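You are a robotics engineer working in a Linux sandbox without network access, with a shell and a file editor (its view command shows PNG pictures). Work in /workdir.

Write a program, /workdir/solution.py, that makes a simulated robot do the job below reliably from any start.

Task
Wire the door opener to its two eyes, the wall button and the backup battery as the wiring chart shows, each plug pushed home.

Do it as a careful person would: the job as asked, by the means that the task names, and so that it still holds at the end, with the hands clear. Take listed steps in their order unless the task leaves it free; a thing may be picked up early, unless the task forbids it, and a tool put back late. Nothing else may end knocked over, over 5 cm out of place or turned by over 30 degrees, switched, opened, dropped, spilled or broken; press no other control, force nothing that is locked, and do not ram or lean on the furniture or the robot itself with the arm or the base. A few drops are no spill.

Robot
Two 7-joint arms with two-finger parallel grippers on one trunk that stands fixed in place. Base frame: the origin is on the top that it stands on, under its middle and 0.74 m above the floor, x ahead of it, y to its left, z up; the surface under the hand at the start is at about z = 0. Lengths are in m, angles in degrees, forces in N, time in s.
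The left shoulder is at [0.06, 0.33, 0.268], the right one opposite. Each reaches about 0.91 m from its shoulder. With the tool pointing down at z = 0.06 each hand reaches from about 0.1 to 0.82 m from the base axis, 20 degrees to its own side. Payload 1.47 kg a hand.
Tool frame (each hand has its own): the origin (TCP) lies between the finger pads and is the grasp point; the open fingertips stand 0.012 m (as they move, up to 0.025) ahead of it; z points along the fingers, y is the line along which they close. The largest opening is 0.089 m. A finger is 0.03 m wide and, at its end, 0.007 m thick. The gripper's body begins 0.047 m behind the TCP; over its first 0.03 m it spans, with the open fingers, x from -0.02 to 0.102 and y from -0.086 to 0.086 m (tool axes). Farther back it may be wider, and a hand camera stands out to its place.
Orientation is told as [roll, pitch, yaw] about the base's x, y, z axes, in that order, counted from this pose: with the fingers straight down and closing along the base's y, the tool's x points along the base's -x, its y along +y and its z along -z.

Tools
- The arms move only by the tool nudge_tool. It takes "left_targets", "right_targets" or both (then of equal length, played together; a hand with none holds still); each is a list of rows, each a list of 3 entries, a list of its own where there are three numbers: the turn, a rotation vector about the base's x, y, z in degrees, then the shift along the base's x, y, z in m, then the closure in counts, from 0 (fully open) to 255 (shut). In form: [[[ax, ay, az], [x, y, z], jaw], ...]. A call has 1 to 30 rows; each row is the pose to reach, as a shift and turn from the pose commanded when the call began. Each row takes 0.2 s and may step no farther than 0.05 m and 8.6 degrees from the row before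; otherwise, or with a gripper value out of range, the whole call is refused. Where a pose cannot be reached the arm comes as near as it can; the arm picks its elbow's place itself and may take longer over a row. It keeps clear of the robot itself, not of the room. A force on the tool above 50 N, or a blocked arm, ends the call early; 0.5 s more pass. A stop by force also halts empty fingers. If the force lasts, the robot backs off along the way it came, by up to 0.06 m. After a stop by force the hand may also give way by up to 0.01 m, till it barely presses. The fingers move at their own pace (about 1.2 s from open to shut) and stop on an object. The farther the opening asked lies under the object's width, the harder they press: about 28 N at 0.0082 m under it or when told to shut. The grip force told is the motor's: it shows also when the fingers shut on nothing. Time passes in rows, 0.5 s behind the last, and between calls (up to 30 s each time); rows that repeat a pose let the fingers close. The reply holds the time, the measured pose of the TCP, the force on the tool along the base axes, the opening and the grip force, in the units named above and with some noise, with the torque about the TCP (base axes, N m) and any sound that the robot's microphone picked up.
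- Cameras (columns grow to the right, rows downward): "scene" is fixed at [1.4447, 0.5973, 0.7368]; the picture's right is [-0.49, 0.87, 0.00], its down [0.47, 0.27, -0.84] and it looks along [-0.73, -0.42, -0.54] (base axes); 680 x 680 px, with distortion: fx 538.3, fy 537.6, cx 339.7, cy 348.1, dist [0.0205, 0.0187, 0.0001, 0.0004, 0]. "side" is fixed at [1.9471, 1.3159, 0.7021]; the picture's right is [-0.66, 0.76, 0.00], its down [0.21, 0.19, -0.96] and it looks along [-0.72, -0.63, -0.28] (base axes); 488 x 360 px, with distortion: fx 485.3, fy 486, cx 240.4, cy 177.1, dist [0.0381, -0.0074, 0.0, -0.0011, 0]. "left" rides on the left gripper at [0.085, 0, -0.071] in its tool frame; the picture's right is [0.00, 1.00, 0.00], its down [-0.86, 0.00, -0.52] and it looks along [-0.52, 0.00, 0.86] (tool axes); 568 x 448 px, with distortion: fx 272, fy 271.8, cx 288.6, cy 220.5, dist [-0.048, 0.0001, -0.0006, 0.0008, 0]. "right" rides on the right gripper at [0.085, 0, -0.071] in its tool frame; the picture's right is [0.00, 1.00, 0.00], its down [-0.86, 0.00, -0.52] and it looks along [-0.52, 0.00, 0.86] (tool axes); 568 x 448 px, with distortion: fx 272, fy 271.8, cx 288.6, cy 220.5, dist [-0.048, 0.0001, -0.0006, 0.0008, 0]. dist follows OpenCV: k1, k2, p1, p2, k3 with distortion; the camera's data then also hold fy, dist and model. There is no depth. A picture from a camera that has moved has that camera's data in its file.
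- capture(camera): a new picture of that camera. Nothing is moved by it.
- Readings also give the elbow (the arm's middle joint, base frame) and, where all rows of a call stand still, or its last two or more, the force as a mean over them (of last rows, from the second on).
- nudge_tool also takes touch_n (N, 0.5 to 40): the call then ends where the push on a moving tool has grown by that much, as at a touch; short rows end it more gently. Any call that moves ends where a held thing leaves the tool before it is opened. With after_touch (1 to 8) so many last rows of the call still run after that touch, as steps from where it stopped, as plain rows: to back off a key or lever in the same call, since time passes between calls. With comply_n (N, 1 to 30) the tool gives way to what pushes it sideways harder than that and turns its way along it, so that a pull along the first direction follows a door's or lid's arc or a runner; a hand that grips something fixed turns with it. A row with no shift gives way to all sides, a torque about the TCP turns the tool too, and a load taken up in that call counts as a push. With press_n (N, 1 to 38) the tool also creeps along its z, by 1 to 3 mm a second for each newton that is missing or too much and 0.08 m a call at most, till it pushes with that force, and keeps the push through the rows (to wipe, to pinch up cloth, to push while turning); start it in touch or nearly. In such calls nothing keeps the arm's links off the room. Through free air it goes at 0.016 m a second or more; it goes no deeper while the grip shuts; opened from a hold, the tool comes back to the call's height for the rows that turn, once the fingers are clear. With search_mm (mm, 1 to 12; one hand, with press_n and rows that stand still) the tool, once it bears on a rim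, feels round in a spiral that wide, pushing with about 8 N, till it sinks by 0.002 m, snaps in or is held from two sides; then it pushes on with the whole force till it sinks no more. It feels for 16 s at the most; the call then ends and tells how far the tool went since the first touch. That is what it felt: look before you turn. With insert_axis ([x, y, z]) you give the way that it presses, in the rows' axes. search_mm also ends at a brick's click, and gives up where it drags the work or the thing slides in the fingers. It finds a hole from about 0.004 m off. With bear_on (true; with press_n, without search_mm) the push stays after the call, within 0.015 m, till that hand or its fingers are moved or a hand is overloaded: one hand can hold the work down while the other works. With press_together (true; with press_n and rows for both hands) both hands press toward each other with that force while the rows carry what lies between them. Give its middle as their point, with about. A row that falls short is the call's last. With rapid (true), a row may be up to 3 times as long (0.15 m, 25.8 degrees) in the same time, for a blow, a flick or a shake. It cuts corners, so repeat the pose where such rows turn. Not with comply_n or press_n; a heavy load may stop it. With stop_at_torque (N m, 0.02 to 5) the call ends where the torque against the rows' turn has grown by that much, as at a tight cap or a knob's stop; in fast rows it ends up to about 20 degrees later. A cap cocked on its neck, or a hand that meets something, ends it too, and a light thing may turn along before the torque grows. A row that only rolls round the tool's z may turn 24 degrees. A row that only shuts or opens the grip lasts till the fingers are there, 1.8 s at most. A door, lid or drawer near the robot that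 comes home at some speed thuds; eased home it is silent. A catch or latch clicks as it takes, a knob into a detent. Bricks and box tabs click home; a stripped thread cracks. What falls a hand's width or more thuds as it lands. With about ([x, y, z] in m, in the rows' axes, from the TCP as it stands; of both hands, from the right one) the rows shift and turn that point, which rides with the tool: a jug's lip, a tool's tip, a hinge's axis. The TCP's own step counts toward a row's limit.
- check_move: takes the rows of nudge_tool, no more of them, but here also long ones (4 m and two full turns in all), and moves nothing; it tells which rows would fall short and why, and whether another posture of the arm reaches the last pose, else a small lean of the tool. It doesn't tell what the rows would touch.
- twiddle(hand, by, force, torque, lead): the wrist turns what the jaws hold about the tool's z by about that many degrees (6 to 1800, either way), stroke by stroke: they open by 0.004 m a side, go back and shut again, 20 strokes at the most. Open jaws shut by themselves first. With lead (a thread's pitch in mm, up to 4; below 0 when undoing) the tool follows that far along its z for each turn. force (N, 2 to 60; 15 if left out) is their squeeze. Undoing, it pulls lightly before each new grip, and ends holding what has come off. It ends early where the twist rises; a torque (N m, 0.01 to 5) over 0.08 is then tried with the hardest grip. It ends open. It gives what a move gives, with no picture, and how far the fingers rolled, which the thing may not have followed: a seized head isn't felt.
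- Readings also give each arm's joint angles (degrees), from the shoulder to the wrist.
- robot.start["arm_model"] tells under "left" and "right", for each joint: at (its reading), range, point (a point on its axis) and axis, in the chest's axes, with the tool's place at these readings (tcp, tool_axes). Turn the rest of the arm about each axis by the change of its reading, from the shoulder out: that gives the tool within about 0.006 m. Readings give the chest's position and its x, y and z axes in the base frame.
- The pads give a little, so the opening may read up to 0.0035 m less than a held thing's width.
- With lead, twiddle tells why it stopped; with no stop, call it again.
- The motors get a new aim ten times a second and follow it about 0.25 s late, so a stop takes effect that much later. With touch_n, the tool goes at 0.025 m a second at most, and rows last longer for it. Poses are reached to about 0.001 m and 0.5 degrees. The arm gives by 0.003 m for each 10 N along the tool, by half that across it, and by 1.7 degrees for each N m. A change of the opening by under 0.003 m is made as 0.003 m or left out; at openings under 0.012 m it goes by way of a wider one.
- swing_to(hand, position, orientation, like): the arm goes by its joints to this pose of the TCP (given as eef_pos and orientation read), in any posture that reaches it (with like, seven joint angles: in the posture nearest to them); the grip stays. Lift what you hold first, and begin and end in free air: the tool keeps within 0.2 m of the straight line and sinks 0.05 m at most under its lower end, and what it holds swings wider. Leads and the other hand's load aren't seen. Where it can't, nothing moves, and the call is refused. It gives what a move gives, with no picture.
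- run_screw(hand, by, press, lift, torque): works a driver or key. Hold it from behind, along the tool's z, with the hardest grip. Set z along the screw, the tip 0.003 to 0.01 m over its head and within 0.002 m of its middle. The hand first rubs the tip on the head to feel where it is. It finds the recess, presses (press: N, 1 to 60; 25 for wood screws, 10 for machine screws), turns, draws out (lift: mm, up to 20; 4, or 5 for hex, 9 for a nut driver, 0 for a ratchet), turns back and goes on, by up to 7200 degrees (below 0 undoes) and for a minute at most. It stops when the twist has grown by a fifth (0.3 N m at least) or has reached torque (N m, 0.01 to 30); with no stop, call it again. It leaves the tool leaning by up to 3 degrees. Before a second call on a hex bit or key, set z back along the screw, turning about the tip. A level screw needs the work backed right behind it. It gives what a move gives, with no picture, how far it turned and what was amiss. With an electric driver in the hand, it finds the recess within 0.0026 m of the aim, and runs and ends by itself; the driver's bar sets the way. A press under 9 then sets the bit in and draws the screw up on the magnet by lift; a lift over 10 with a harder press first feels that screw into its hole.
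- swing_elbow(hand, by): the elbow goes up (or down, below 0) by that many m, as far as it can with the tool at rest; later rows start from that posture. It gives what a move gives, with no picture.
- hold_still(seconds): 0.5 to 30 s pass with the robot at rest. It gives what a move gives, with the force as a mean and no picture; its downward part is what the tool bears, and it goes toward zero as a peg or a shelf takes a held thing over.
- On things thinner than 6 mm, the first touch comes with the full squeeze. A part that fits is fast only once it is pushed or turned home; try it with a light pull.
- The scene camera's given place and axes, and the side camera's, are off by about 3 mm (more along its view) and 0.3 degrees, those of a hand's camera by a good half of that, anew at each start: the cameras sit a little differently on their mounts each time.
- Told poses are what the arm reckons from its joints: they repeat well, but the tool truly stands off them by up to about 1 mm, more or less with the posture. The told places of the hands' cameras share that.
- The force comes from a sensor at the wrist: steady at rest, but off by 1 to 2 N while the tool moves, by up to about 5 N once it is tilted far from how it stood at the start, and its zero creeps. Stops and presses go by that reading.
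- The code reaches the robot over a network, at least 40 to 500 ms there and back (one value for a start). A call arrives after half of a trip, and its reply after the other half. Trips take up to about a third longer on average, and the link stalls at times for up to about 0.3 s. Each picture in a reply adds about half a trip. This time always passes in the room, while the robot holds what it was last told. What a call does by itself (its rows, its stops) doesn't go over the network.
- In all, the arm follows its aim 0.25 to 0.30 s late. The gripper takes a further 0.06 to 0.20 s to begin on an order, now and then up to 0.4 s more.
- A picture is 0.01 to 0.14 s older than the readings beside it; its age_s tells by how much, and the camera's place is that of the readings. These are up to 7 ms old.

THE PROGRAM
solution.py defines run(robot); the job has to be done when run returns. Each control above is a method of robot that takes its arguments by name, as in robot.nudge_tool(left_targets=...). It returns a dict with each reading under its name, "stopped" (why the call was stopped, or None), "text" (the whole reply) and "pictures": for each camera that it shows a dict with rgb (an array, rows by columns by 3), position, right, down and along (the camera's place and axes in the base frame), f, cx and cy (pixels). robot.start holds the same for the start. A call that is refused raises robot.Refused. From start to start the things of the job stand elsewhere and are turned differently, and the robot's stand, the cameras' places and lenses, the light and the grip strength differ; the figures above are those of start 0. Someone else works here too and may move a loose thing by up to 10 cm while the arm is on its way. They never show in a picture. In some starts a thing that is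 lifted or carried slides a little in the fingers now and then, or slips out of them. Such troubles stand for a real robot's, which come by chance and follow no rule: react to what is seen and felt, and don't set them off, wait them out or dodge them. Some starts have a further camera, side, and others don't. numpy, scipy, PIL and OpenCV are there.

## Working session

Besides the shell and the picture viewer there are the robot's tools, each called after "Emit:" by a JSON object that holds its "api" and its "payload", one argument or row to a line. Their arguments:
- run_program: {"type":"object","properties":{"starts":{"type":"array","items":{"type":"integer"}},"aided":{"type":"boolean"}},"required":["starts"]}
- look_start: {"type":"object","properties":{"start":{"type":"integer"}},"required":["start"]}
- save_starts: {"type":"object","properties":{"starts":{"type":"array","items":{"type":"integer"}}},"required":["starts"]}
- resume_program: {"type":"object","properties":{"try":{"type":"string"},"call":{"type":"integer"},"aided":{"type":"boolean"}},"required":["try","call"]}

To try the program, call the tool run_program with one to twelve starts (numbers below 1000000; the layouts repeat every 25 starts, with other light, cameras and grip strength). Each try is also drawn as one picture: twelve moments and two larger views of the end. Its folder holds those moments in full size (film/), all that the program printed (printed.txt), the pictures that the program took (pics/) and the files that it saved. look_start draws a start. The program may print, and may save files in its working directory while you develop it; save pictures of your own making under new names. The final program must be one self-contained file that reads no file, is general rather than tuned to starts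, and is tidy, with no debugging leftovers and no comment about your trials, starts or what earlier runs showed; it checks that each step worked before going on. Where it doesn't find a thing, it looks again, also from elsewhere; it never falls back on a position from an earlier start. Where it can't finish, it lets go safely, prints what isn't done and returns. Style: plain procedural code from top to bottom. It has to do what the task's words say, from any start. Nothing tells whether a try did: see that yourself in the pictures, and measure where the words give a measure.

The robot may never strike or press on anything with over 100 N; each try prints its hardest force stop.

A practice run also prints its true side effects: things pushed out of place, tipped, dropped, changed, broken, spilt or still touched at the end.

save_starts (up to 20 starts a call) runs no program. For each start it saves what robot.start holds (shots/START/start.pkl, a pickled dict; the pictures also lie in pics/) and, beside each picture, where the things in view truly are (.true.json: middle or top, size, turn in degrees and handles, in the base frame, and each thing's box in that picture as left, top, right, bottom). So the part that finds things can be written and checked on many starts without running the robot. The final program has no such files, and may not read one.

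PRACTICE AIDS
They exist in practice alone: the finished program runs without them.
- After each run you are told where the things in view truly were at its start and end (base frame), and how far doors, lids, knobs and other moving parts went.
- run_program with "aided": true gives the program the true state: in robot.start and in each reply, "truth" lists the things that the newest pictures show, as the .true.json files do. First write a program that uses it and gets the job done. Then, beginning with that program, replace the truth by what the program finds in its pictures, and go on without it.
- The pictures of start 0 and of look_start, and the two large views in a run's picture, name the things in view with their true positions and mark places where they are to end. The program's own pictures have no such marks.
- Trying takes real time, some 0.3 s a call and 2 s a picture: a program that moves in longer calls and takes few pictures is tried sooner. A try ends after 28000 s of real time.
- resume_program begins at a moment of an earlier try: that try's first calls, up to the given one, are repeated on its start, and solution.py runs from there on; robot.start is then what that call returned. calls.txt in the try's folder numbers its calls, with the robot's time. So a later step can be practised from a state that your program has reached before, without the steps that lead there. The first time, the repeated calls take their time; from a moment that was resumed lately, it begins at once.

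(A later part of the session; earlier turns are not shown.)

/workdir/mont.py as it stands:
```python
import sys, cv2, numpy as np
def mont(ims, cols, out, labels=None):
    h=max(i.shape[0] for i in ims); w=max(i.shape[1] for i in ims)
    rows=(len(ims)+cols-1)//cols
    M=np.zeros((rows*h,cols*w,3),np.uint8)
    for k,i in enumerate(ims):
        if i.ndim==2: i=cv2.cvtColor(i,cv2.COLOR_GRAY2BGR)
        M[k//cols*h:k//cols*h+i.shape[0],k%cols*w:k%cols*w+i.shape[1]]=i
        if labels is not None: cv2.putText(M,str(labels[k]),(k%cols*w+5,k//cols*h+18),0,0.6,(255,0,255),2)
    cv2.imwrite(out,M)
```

View /workdir/v/a.png

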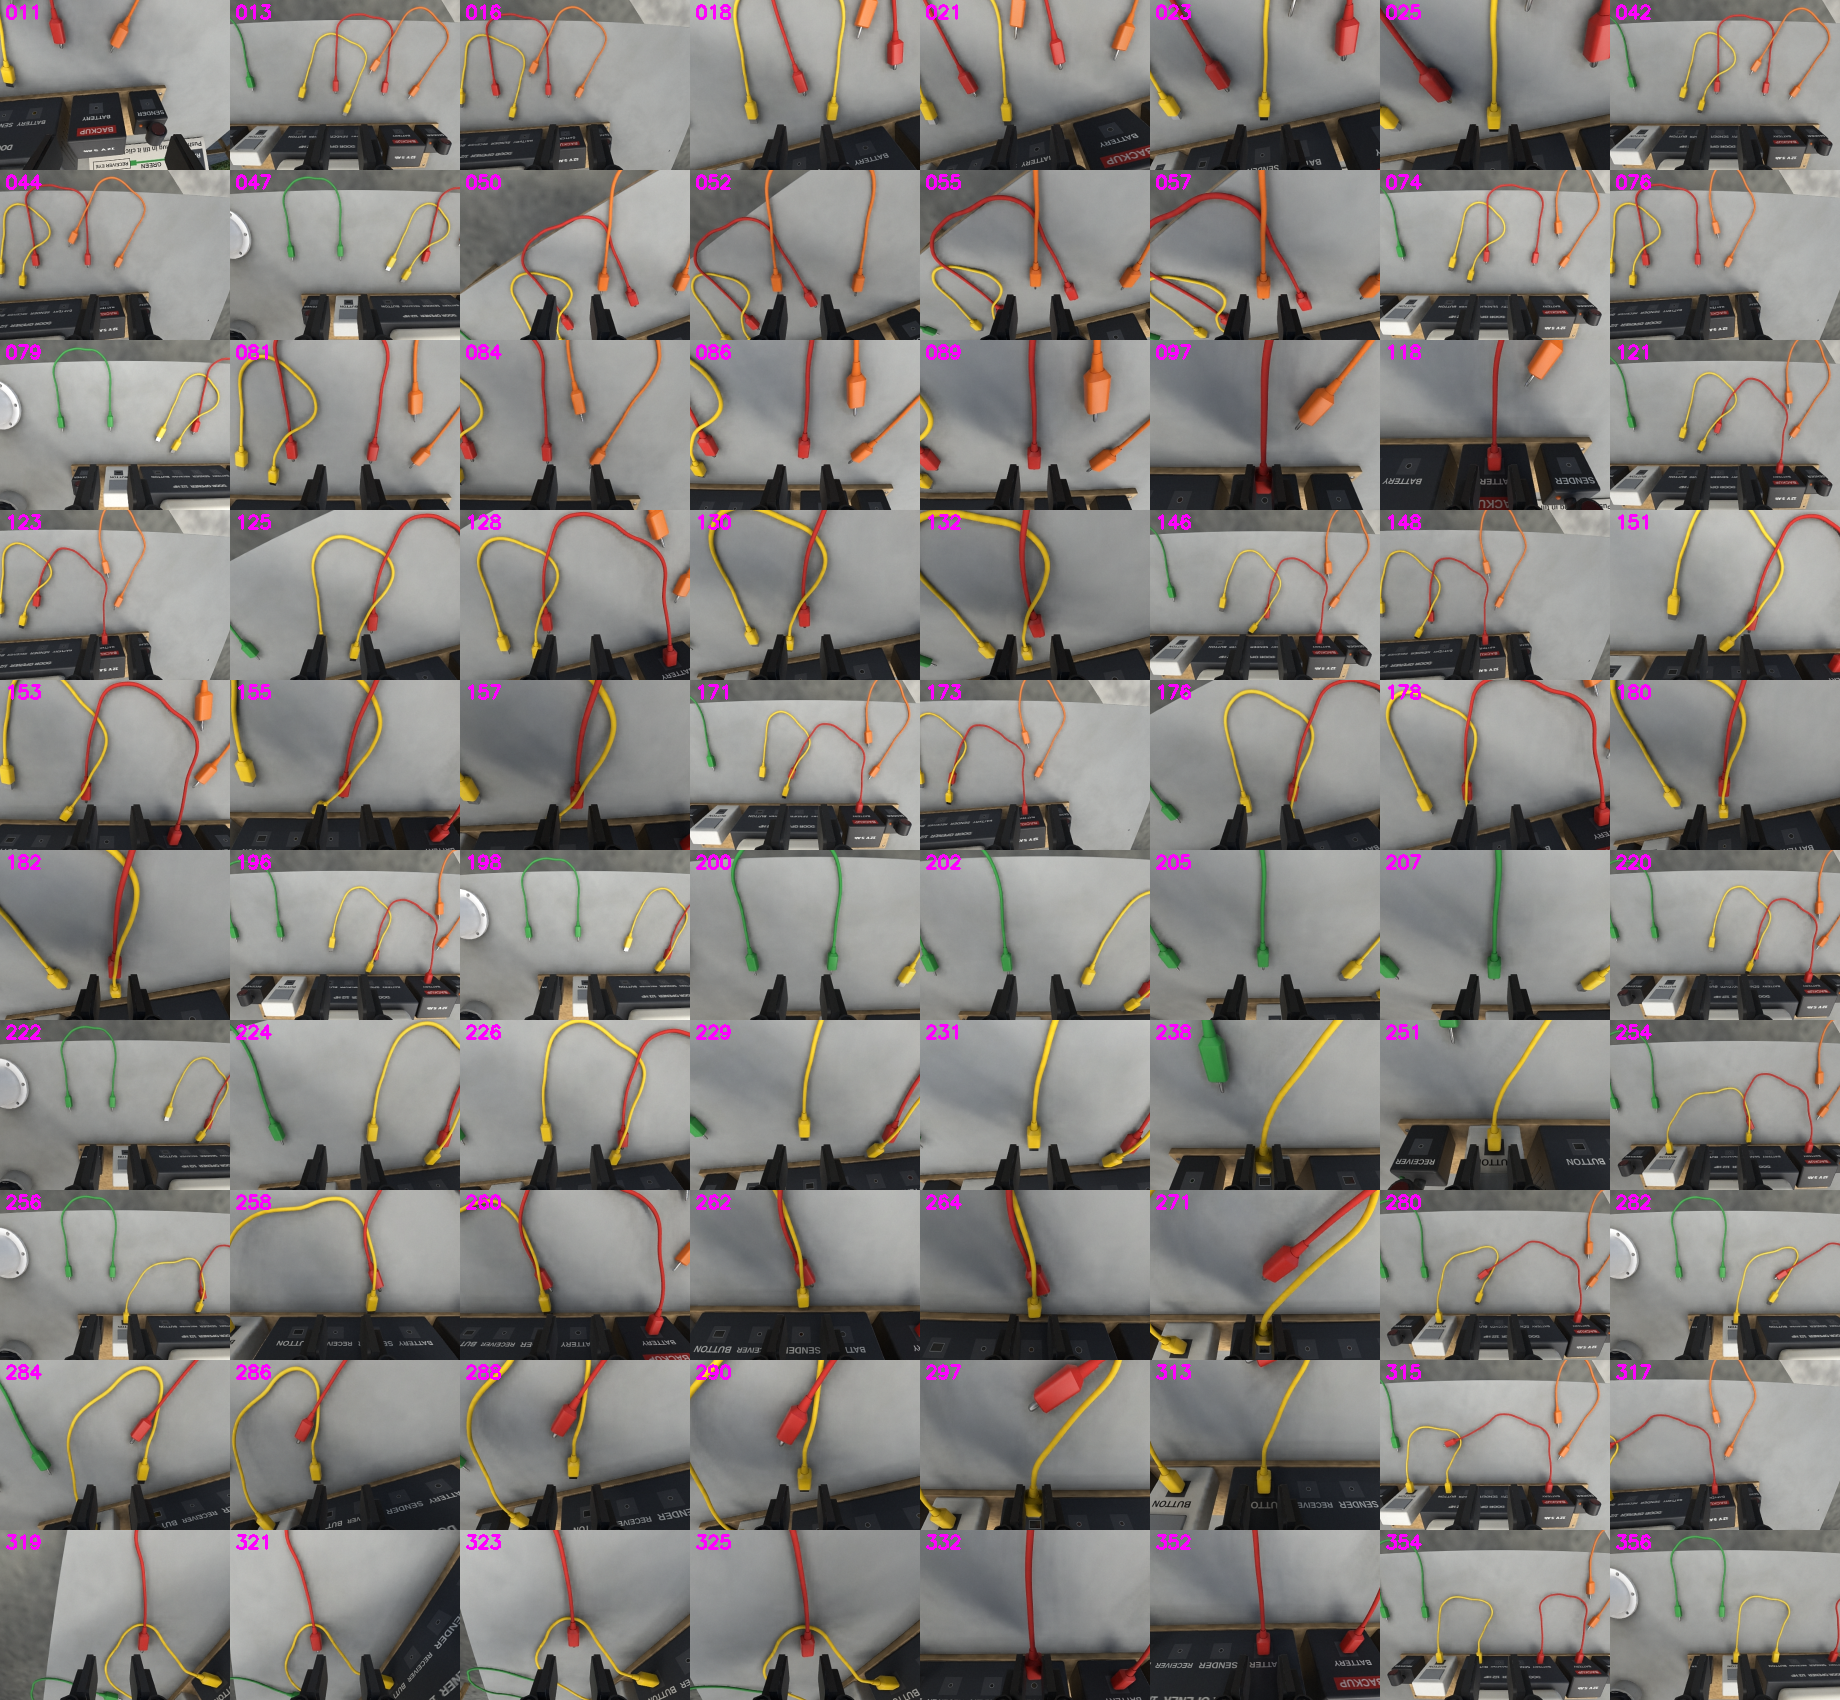

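Emit:
{"api": "run_program", "payload": {
  "starts": [70430,912355,268805,45124,581149,336713,19912,804464,127315,660017,252520,93321]
}}

```text
start 70430: the program ran to its end; ended at 763 s after 498 calls; force stops 0; side effects: none; picture: runs/024_start70430/film.png
truly, at the start (base frame, m): orange lead middle [0.794, 0.385, 0.004]; orange plug middle [0.797, 0.255, 0.008], turned 152.0 degrees; orange plug middle [0.684, 0.322, 0.008], turned 150.0 degrees; red lead middle [0.655, 0.378, 0.004]; red plug middle [0.716, 0.268, 0.008], turned 176.0 degrees; red plug middle [0.585, 0.273, 0.008], turned 178.0 degrees; yellow lead middle [0.593, 0.333, 0.003]; yellow plug middle [0.615, 0.208, 0.008], turned 159.0 degrees; yellow plug middle [0.494, 0.254, 0.008], turned 159.0 degrees; green lead middle [0.29, 0.393, 0.003]; green plug middle [0.356, 0.284, 0.008], turned -180.0 degrees; green plug middle [0.226, 0.283, 0.008], turned -180.0 degrees
truly, at the end (base frame, m): orange lead middle [0.72, 0.258, 0.028]; orange plug middle [0.846, 0.167, 0.05], turned -180.0 degrees; orange plug middle [0.593, 0.168, 0.05], turned 179.0 degrees; red lead middle [0.642, 0.238, 0.031]; red plug middle [0.753, 0.17, 0.05], turned -179.0 degrees; red plug middle [0.646, 0.17, 0.05], turned -178.0 degrees; yellow lead middle [0.475, 0.247, 0.025]; yellow plug middle [0.485, 0.168, 0.05], turned 179.0 degrees; yellow plug middle [0.378, 0.168, 0.05], turned 178.0 degrees; green lead middle [0.413, 0.258, 0.03]; green plug middle [0.539, 0.168, 0.05], turned -180.0 degrees; green plug middle [0.286, 0.167, 0.05], turned 180.0 degrees
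All eight plugs are home.

start 912355: the program ran to its end; ended at 850 s after 467 calls; force stops 0; side effects: none; picture: runs/024_start912355/film.png
truly, at the start (base frame, m): orange lead middle [0.794, 0.385, 0.004]; orange plug middle [0.797, 0.255, 0.008], turned 152.0 degrees; orange plug middle [0.684, 0.322, 0.008], turned 150.0 degrees; red lead middle [0.655, 0.378, 0.004]; red plug middle [0.716, 0.268, 0.008], turned 176.0 degrees; red plug middle [0.585, 0.273, 0.008], turned 178.0 degrees; yellow lead middle [0.593, 0.333, 0.003]; yellow plug middle [0.615, 0.208, 0.008], turned 159.0 degrees; yellow plug middle [0.494, 0.254, 0.008], turned 159.0 degrees; green lead middle [0.29, 0.393, 0.003]; green plug middle [0.356, 0.284, 0.008], turned -180.0 degrees; green plug middle [0.226, 0.283, 0.008], turned -180.0 degrees
truly, at the end (base frame, m): orange lead middle [0.72, 0.258, 0.029]; orange plug middle [0.846, 0.167, 0.05], turned -180.0 degrees; orange plug middle [0.593, 0.167, 0.05], turned 180.0 degrees; red lead middle [0.641, 0.238, 0.033]; red plug middle [0.753, 0.17, 0.05], turned -179.0 degrees; red plug middle [0.646, 0.17, 0.05], turned -178.0 degrees; yellow lead middle [0.473, 0.25, 0.025]; yellow plug middle [0.485, 0.169, 0.05], turned 179.0 degrees; yellow plug middle [0.378, 0.168, 0.05], turned 179.0 degrees; green lead middle [0.413, 0.258, 0.031]; green plug middle [0.539, 0.167, 0.05], turned -180.0 degrees; green plug middle [0.286, 0.167, 0.05], turned 180.0 degrees
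All eight plugs are home.

start 268805: the program ran to its end; ended at 611 s after 453 calls; force stops 0; side effects: none; picture: runs/024_start268805/film.png
truly, at the start (base frame, m): orange lead middle [0.794, 0.385, 0.004]; orange plug middle [0.797, 0.255, 0.008], turned 152.0 degrees; orange plug middle [0.684, 0.322, 0.008], turned 150.0 degrees; red lead middle [0.655, 0.378, 0.004]; red plug middle [0.716, 0.268, 0.008], turned 176.0 degrees; red plug middle [0.585, 0.273, 0.008], turned 178.0 degrees; yellow lead middle [0.593, 0.333, 0.003]; yellow plug middle [0.615, 0.208, 0.008], turned 159.0 degrees; yellow plug middle [0.494, 0.254, 0.008], turned 159.0 degrees; green lead middle [0.29, 0.393, 0.003]; green plug middle [0.356, 0.284, 0.008], turned -180.0 degrees; green plug middle [0.226, 0.283, 0.008], turned -180.0 degrees
truly, at the end (base frame, m): orange lead middle [0.72, 0.258, 0.03]; orange plug middle [0.846, 0.167, 0.05], turned 180.0 degrees; orange plug middle [0.593, 0.167, 0.05], turned 179.0 degrees; red lead middle [0.641, 0.24, 0.032]; red plug middle [0.753, 0.171, 0.049], turned -178.0 degrees; red plug middle [0.646, 0.17, 0.05], turned -179.0 degrees; yellow lead middle [0.474, 0.25, 0.025]; yellow plug middle [0.485, 0.168, 0.05], turned 179.0 degrees; yellow plug middle [0.378, 0.168, 0.05], turned 179.0 degrees; green lead middle [0.413, 0.258, 0.03]; green plug middle [0.539, 0.167, 0.05], turned -180.0 degrees; green plug middle [0.286, 0.168, 0.05], turned 180.0 degrees
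All eight plugs are home.

start 45124: the program ran to its end; ended at 501 s after 375 calls; force stops 0; side effects: none; picture: runs/024_start45124/film.png
truly, at the start (base frame, m): orange lead middle [0.664, 0.378, 0.004]; orange plug middle [0.768, 0.302, 0.008], turned -155.0 degrees; orange plug middle [0.647, 0.25, 0.008], turned -158.0 degrees; red lead middle [0.669, 0.324, 0.003]; red plug middle [0.724, 0.21, 0.008], turned 175.0 degrees; red plug middle [0.592, 0.224, 0.008], turned 176.0 degrees; yellow lead middle [0.49, 0.375, 0.003]; yellow plug middle [0.537, 0.256, 0.008], turned 171.0 degrees; yellow plug middle [0.408, 0.278, 0.008], turned 171.0 degrees; green lead middle [0.242, 0.348, 0.003]; green plug middle [0.335, 0.26, 0.008], turned -164.0 degrees; green plug middle [0.21, 0.225, 0.008], turned -164.0 degrees
truly, at the end (base frame, m): orange lead middle [0.72, 0.259, 0.028]; orange plug middle [0.845, 0.169, 0.05], turned -179.0 degrees; orange plug middle [0.593, 0.169, 0.05], turned 179.0 degrees; red lead middle [0.7, 0.274, 0.024]; red plug middle [0.754, 0.17, 0.05], turned 180.0 degrees; red plug middle [0.647, 0.17, 0.05], turned -180.0 degrees; yellow lead middle [0.432, 0.274, 0.023]; yellow plug middle [0.485, 0.168, 0.05], turned 180.0 degrees; yellow plug middle [0.378, 0.168, 0.05], turned -180.0 degrees; green lead middle [0.413, 0.26, 0.032]; green plug middle [0.539, 0.168, 0.05], turned -180.0 degrees; green plug middle [0.286, 0.168, 0.05], turned 180.0 degrees
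All eight plugs are home.

start 581149: the program ran to its end; ended at 484 s after 338 calls; force stops 0; side effects: none; picture: runs/024_start581149/film.png
truly, at the start (base frame, m): orange lead middle [0.664, 0.378, 0.004]; orange plug middle [0.768, 0.302, 0.008], turned -155.0 degrees; orange plug middle [0.647, 0.25, 0.008], turned -158.0 degrees; red lead middle [0.669, 0.324, 0.003]; red plug middle [0.724, 0.21, 0.008], turned 175.0 degrees; red plug middle [0.592, 0.224, 0.008], turned 176.0 degrees; yellow lead middle [0.49, 0.375, 0.003]; yellow plug middle [0.537, 0.256, 0.008], turned 171.0 degrees; yellow plug middle [0.408, 0.278, 0.008], turned 171.0 degrees; green lead middle [0.242, 0.348, 0.003]; green plug middle [0.335, 0.26, 0.008], turned -164.0 degrees; green plug middle [0.21, 0.225, 0.008], turned -164.0 degrees
truly, at the end (base frame, m): orange lead middle [0.72, 0.26, 0.032]; orange plug middle [0.846, 0.167, 0.05], turned -180.0 degrees; orange plug middle [0.593, 0.168, 0.05], turned 179.0 degrees; red lead middle [0.7, 0.274, 0.024]; red plug middle [0.754, 0.17, 0.05], turned 180.0 degrees; red plug middle [0.647, 0.17, 0.05], turned 180.0 degrees; yellow lead middle [0.432, 0.274, 0.024]; yellow plug middle [0.485, 0.168, 0.05], turned 180.0 degrees; yellow plug middle [0.377, 0.168, 0.05], turned -180.0 degrees; green lead middle [0.412, 0.26, 0.033]; green plug middle [0.539, 0.168, 0.05], turned -180.0 degrees; green plug middle [0.286, 0.168, 0.05], turned -180.0 degrees
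All eight plugs are home.

start 336713: the program ran to its end; ended at 429 s after 333 calls; force stops 0; side effects: none; picture: runs/024_start336713/film.png
truly, at the start (base frame, m): orange lead middle [0.683, -0.103, 0.003]; orange plug middle [0.591, -0.192, 0.008], turned 103.0 degrees; orange plug middle [0.562, -0.065, 0.008], turned 103.0 degrees; red lead middle [0.595, -0.032, 0.004]; red plug middle [0.565, -0.154, 0.008], turned 135.0 degrees; red plug middle [0.473, -0.062, 0.008], turned 135.0 degrees; yellow lead middle [0.484, 0.128, 0.003]; yellow plug middle [0.472, 0.001, 0.008], turned 144.0 degrees; yellow plug middle [0.367, 0.078, 0.008], turned 144.0 degrees; green lead middle [0.231, 0.279, 0.003]; green plug middle [0.27, 0.158, 0.008], turned 167.0 degrees; green plug middle [0.143, 0.186, 0.008], turned 167.0 degrees
truly, at the end (base frame, m): orange lead middle [0.592, -0.124, 0.03]; orange plug middle [0.617, -0.278, 0.05], turned 135.0 degrees; orange plug middle [0.438, -0.101, 0.05], turned 135.0 degrees; red lead middle [0.589, -0.101, 0.023]; red plug middle [0.554, -0.212, 0.05], turned 135.0 degrees; red plug middle [0.477, -0.137, 0.05], turned 135.0 degrees; yellow lead middle [0.399, 0.088, 0.023]; yellow plug middle [0.361, -0.024, 0.05], turned 135.0 degrees; yellow plug middle [0.286, 0.052, 0.05], turned 135.0 degrees; green lead middle [0.375, 0.091, 0.033]; green plug middle [0.399, -0.062, 0.05], turned 135.0 degrees; green plug middle [0.22, 0.117, 0.05], turned 135.0 degrees
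All eight plugs are home.

start 19912: the program ran to its end; ended at 446 s after 330 calls; force stops 0; side effects: none; picture: runs/024_start19912/film.png
truly, at the start (base frame, m): orange lead middle [0.862, 0.356, 0.003]; orange plug middle [0.917, 0.241, 0.008], turned 175.0 degrees; orange plug middle [0.788, 0.252, 0.008], turned 175.0 degrees; red lead middle [0.557, 0.363, 0.004]; red plug middle [0.632, 0.263, 0.008], turned -174.0 degrees; red plug middle [0.503, 0.249, 0.008], turned -174.0 degrees; yellow lead middle [0.484, 0.332, 0.003]; yellow plug middle [0.56, 0.23, 0.008], turned -174.0 degrees; yellow plug middle [0.431, 0.216, 0.008], turned -174.0 degrees; green lead middle [0.252, 0.375, 0.003]; green plug middle [0.334, 0.277, 0.008], turned -171.0 degrees; green plug middle [0.205, 0.256, 0.008], turned -171.0 degrees
truly, at the end (base frame, m): orange lead middle [0.72, 0.259, 0.033]; orange plug middle [0.846, 0.167, 0.05], turned -180.0 degrees; orange plug middle [0.593, 0.167, 0.05], turned 180.0 degrees; red lead middle [0.699, 0.274, 0.024]; red plug middle [0.754, 0.17, 0.05], turned 180.0 degrees; red plug middle [0.647, 0.17, 0.05], turned -180.0 degrees; yellow lead middle [0.431, 0.274, 0.023]; yellow plug middle [0.485, 0.168, 0.05], turned 180.0 degrees; yellow plug middle [0.378, 0.168, 0.05], turned -180.0 degrees; green lead middle [0.413, 0.259, 0.033]; green plug middle [0.539, 0.167, 0.05], turned -180.0 degrees; green plug middle [0.286, 0.169, 0.05], turned 180.0 degrees
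All eight plugs are home.

start 804464: the program ran to its end; ended at 420 s after 333 calls; force stops 0; side effects: none; picture: runs/024_start804464/film.png
truly, at the start (base frame, m): orange lead middle [0.844, 0.349, 0.003]; orange plug middle [0.917, 0.244, 0.008], turned -176.0 degrees; orange plug middle [0.787, 0.235, 0.008], turned -176.0 degrees; red lead middle [0.617, 0.378, 0.003]; red plug middle [0.709, 0.292, 0.008], turned -164.0 degrees; red plug middle [0.585, 0.256, 0.008], turned -164.0 degrees; yellow lead middle [0.476, 0.327, 0.003]; yellow plug middle [0.541, 0.218, 0.008], turned 180.0 degrees; yellow plug middle [0.411, 0.218, 0.008], turned -180.0 degrees; green lead middle [0.287, 0.331, 0.003]; green plug middle [0.353, 0.222, 0.008], turned -180.0 degrees; green plug middle [0.223, 0.221, 0.008], turned -180.0 degrees
truly, at the end (base frame, m): orange lead middle [0.72, 0.26, 0.032]; orange plug middle [0.846, 0.168, 0.049], turned -180.0 degrees; orange plug middle [0.593, 0.168, 0.05], turned 179.0 degrees; red lead middle [0.7, 0.273, 0.024]; red plug middle [0.754, 0.17, 0.05], turned 180.0 degrees; red plug middle [0.647, 0.17, 0.05], turned -180.0 degrees; yellow lead middle [0.433, 0.274, 0.023]; yellow plug middle [0.485, 0.168, 0.05], turned 180.0 degrees; yellow plug middle [0.378, 0.168, 0.05], turned 180.0 degrees; green lead middle [0.413, 0.26, 0.033]; green plug middle [0.539, 0.167, 0.05], turned -180.0 degrees; green plug middle [0.286, 0.168, 0.05], turned 180.0 degrees
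All eight plugs are home.

start 127315: the program ran to its end; ended at 454 s after 320 calls; force stops 0; side effects: none; picture: runs/024_start127315/film.png
truly, at the start (base frame, m): orange lead middle [0.829, 0.377, 0.003]; orange plug middle [0.921, 0.288, 0.008], turned -165.0 degrees; orange plug middle [0.796, 0.253, 0.008], turned -165.0 degrees; red lead middle [0.662, 0.339, 0.003]; red plug middle [0.72, 0.227, 0.008], turned 176.0 degrees; red plug middle [0.59, 0.236, 0.008], turned 176.0 degrees; yellow lead middle [0.476, 0.327, 0.003]; yellow plug middle [0.541, 0.218, 0.008], turned 180.0 degrees; yellow plug middle [0.411, 0.218, 0.008], turned -180.0 degrees; green lead middle [0.232, 0.385, 0.003]; green plug middle [0.342, 0.321, 0.008], turned -151.0 degrees; green plug middle [0.229, 0.258, 0.008], turned -151.0 degrees
truly, at the end (base frame, m): orange lead middle [0.72, 0.259, 0.025]; orange plug middle [0.845, 0.167, 0.05], turned -179.0 degrees; orange plug middle [0.593, 0.168, 0.05], turned 179.0 degrees; red lead middle [0.732, 0.26, 0.025]; red plug middle [0.754, 0.17, 0.05], turned 180.0 degrees; red plug middle [0.647, 0.171, 0.05], turned -180.0 degrees; yellow lead middle [0.431, 0.273, 0.024]; yellow plug middle [0.485, 0.168, 0.05], turned 180.0 degrees; yellow plug middle [0.378, 0.168, 0.05], turned -180.0 degrees; green lead middle [0.413, 0.259, 0.033]; green plug middle [0.539, 0.167, 0.05], turned -180.0 degrees; green plug middle [0.286, 0.168, 0.05], turned -180.0 degrees
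All eight plugs are home.

start 660017: the program ran to its end; ended at 446 s after 354 calls; force stops 0; side effects: none; picture: runs/024_start660017/film.png
truly, at the start (base frame, m): orange lead middle [0.842, 0.337, 0.003]; orange plug middle [0.91, 0.229, 0.008], turned -178.0 degrees; orange plug middle [0.781, 0.225, 0.008], turned -178.0 degrees; red lead middle [0.682, 0.359, 0.003]; red plug middle [0.724, 0.241, 0.008], turned 168.0 degrees; red plug middle [0.597, 0.267, 0.008], turned 168.0 degrees; yellow lead middle [0.5, 0.328, 0.003]; yellow plug middle [0.558, 0.214, 0.008], turned 176.0 degrees; yellow plug middle [0.428, 0.223, 0.008], turned 176.0 degrees; green lead middle [0.29, 0.359, 0.003]; green plug middle [0.322, 0.236, 0.008], turned 164.0 degrees; green plug middle [0.197, 0.272, 0.008], turned 164.0 degrees
truly, at the end (base frame, m): orange lead middle [0.72, 0.26, 0.032]; orange plug middle [0.846, 0.167, 0.049], turned -180.0 degrees; orange plug middle [0.593, 0.168, 0.05], turned 180.0 degrees; red lead middle [0.7, 0.273, 0.023]; red plug middle [0.754, 0.17, 0.05], turned 180.0 degrees; red plug middle [0.647, 0.17, 0.05], turned -180.0 degrees; yellow lead middle [0.431, 0.273, 0.024]; yellow plug middle [0.485, 0.168, 0.05], turned 180.0 degrees; yellow plug middle [0.378, 0.168, 0.05], turned -180.0 degrees; green lead middle [0.412, 0.259, 0.033]; green plug middle [0.539, 0.168, 0.05], turned -180.0 degrees; green plug middle [0.285, 0.167, 0.05], turned -179.0 degrees
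All eight plugs are home.

start 252520: the program ran to its end; ended at 597 s after 334 calls; force stops 0; side effects: none; picture: runs/024_start252520/film.png
truly, at the start (base frame, m): orange lead middle [0.782, 0.357, 0.003]; orange plug middle [0.802, 0.231, 0.008], turned 158.0 degrees; orange plug middle [0.681, 0.279, 0.008], turned 158.0 degrees; red lead middle [0.55, 0.362, 0.004]; red plug middle [0.591, 0.243, 0.008], turned 168.0 degrees; red plug middle [0.464, 0.27, 0.008], turned 168.0 degrees; yellow lead middle [0.476, 0.327, 0.003]; yellow plug middle [0.541, 0.218, 0.008], turned 180.0 degrees; yellow plug middle [0.411, 0.218, 0.008], turned -180.0 degrees; green lead middle [0.304, 0.386, 0.003]; green plug middle [0.349, 0.267, 0.008], turned 170.0 degrees; green plug middle [0.221, 0.29, 0.008], turned 170.0 degrees
truly, at the end (base frame, m): orange lead middle [0.719, 0.259, 0.03]; orange plug middle [0.846, 0.168, 0.05], turned -180.0 degrees; orange plug middle [0.593, 0.167, 0.05], turned 180.0 degrees; red lead middle [0.7, 0.274, 0.024]; red plug middle [0.754, 0.171, 0.05], turned 180.0 degrees; red plug middle [0.647, 0.17, 0.05], turned -180.0 degrees; yellow lead middle [0.431, 0.274, 0.024]; yellow plug middle [0.485, 0.168, 0.05], turned 180.0 degrees; yellow plug middle [0.377, 0.169, 0.05], turned -180.0 degrees; green lead middle [0.413, 0.26, 0.033]; green plug middle [0.539, 0.167, 0.05], turned -180.0 degrees; green plug middle [0.286, 0.169, 0.05], turned 180.0 degrees
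All eight plugs are home.

start 93321: the program ran to its end; ended at 457 s after 334 calls; force stops 0; side effects: none; picture: runs/024_start93321/film.png
truly, at the start (base frame, m): orange lead middle [0.815, 0.335, 0.003]; orange plug middle [0.906, 0.247, 0.008], turned -165.0 degrees; orange plug middle [0.781, 0.212, 0.008], turned -165.0 degrees; red lead middle [0.65, 0.368, 0.003]; red plug middle [0.723, 0.266, 0.008], turned -175.0 degrees; red plug middle [0.594, 0.256, 0.008], turned -175.0 degrees; yellow lead middle [0.493, 0.345, 0.003]; yellow plug middle [0.536, 0.225, 0.008], turned 169.0 degrees; yellow plug middle [0.408, 0.25, 0.008], turned 169.0 degrees; green lead middle [0.264, 0.311, 0.003]; green plug middle [0.341, 0.21, 0.008], turned -173.0 degrees; green plug middle [0.212, 0.195, 0.008], turned -173.0 degrees
truly, at the end (base frame, m): orange lead middle [0.72, 0.261, 0.032]; orange plug middle [0.846, 0.168, 0.05], turned -180.0 degrees; orange plug middle [0.593, 0.169, 0.05], turned 180.0 degrees; red lead middle [0.699, 0.274, 0.024]; red plug middle [0.754, 0.17, 0.05], turned 180.0 degrees; red plug middle [0.647, 0.17, 0.05], turned -180.0 degrees; yellow lead middle [0.432, 0.274, 0.024]; yellow plug middle [0.485, 0.169, 0.05], turned 180.0 degrees; yellow plug middle [0.378, 0.168, 0.05], turned -180.0 degrees; green lead middle [0.413, 0.259, 0.033]; green plug middle [0.539, 0.167, 0.05], turned -180.0 degrees; green plug middle [0.286, 0.167, 0.05], turned 179.0 degrees
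All eight plugs are home.
```

```bash
cd /workdir && python - <<'E'
import glob,cv2
from mont import mont
ims=[];lab=[]
for r in ('024_start70430','024_start912355','024_start268805','024_start127315'):
    fs=sorted(glob.glob(f'runs/{r}/pics/*left.png'))
    for f in (fs[-3],fs[-1]):
        ims.append(cv2.resize(cv2.imread(f)[:300],None,fx=1.5,fy=1.5,interpolation=cv2.INTER_CUBIC)); lab.append(r[9:])
mont(ims,2,'v/a.png',lab)
E
```

```text
(no output)
```

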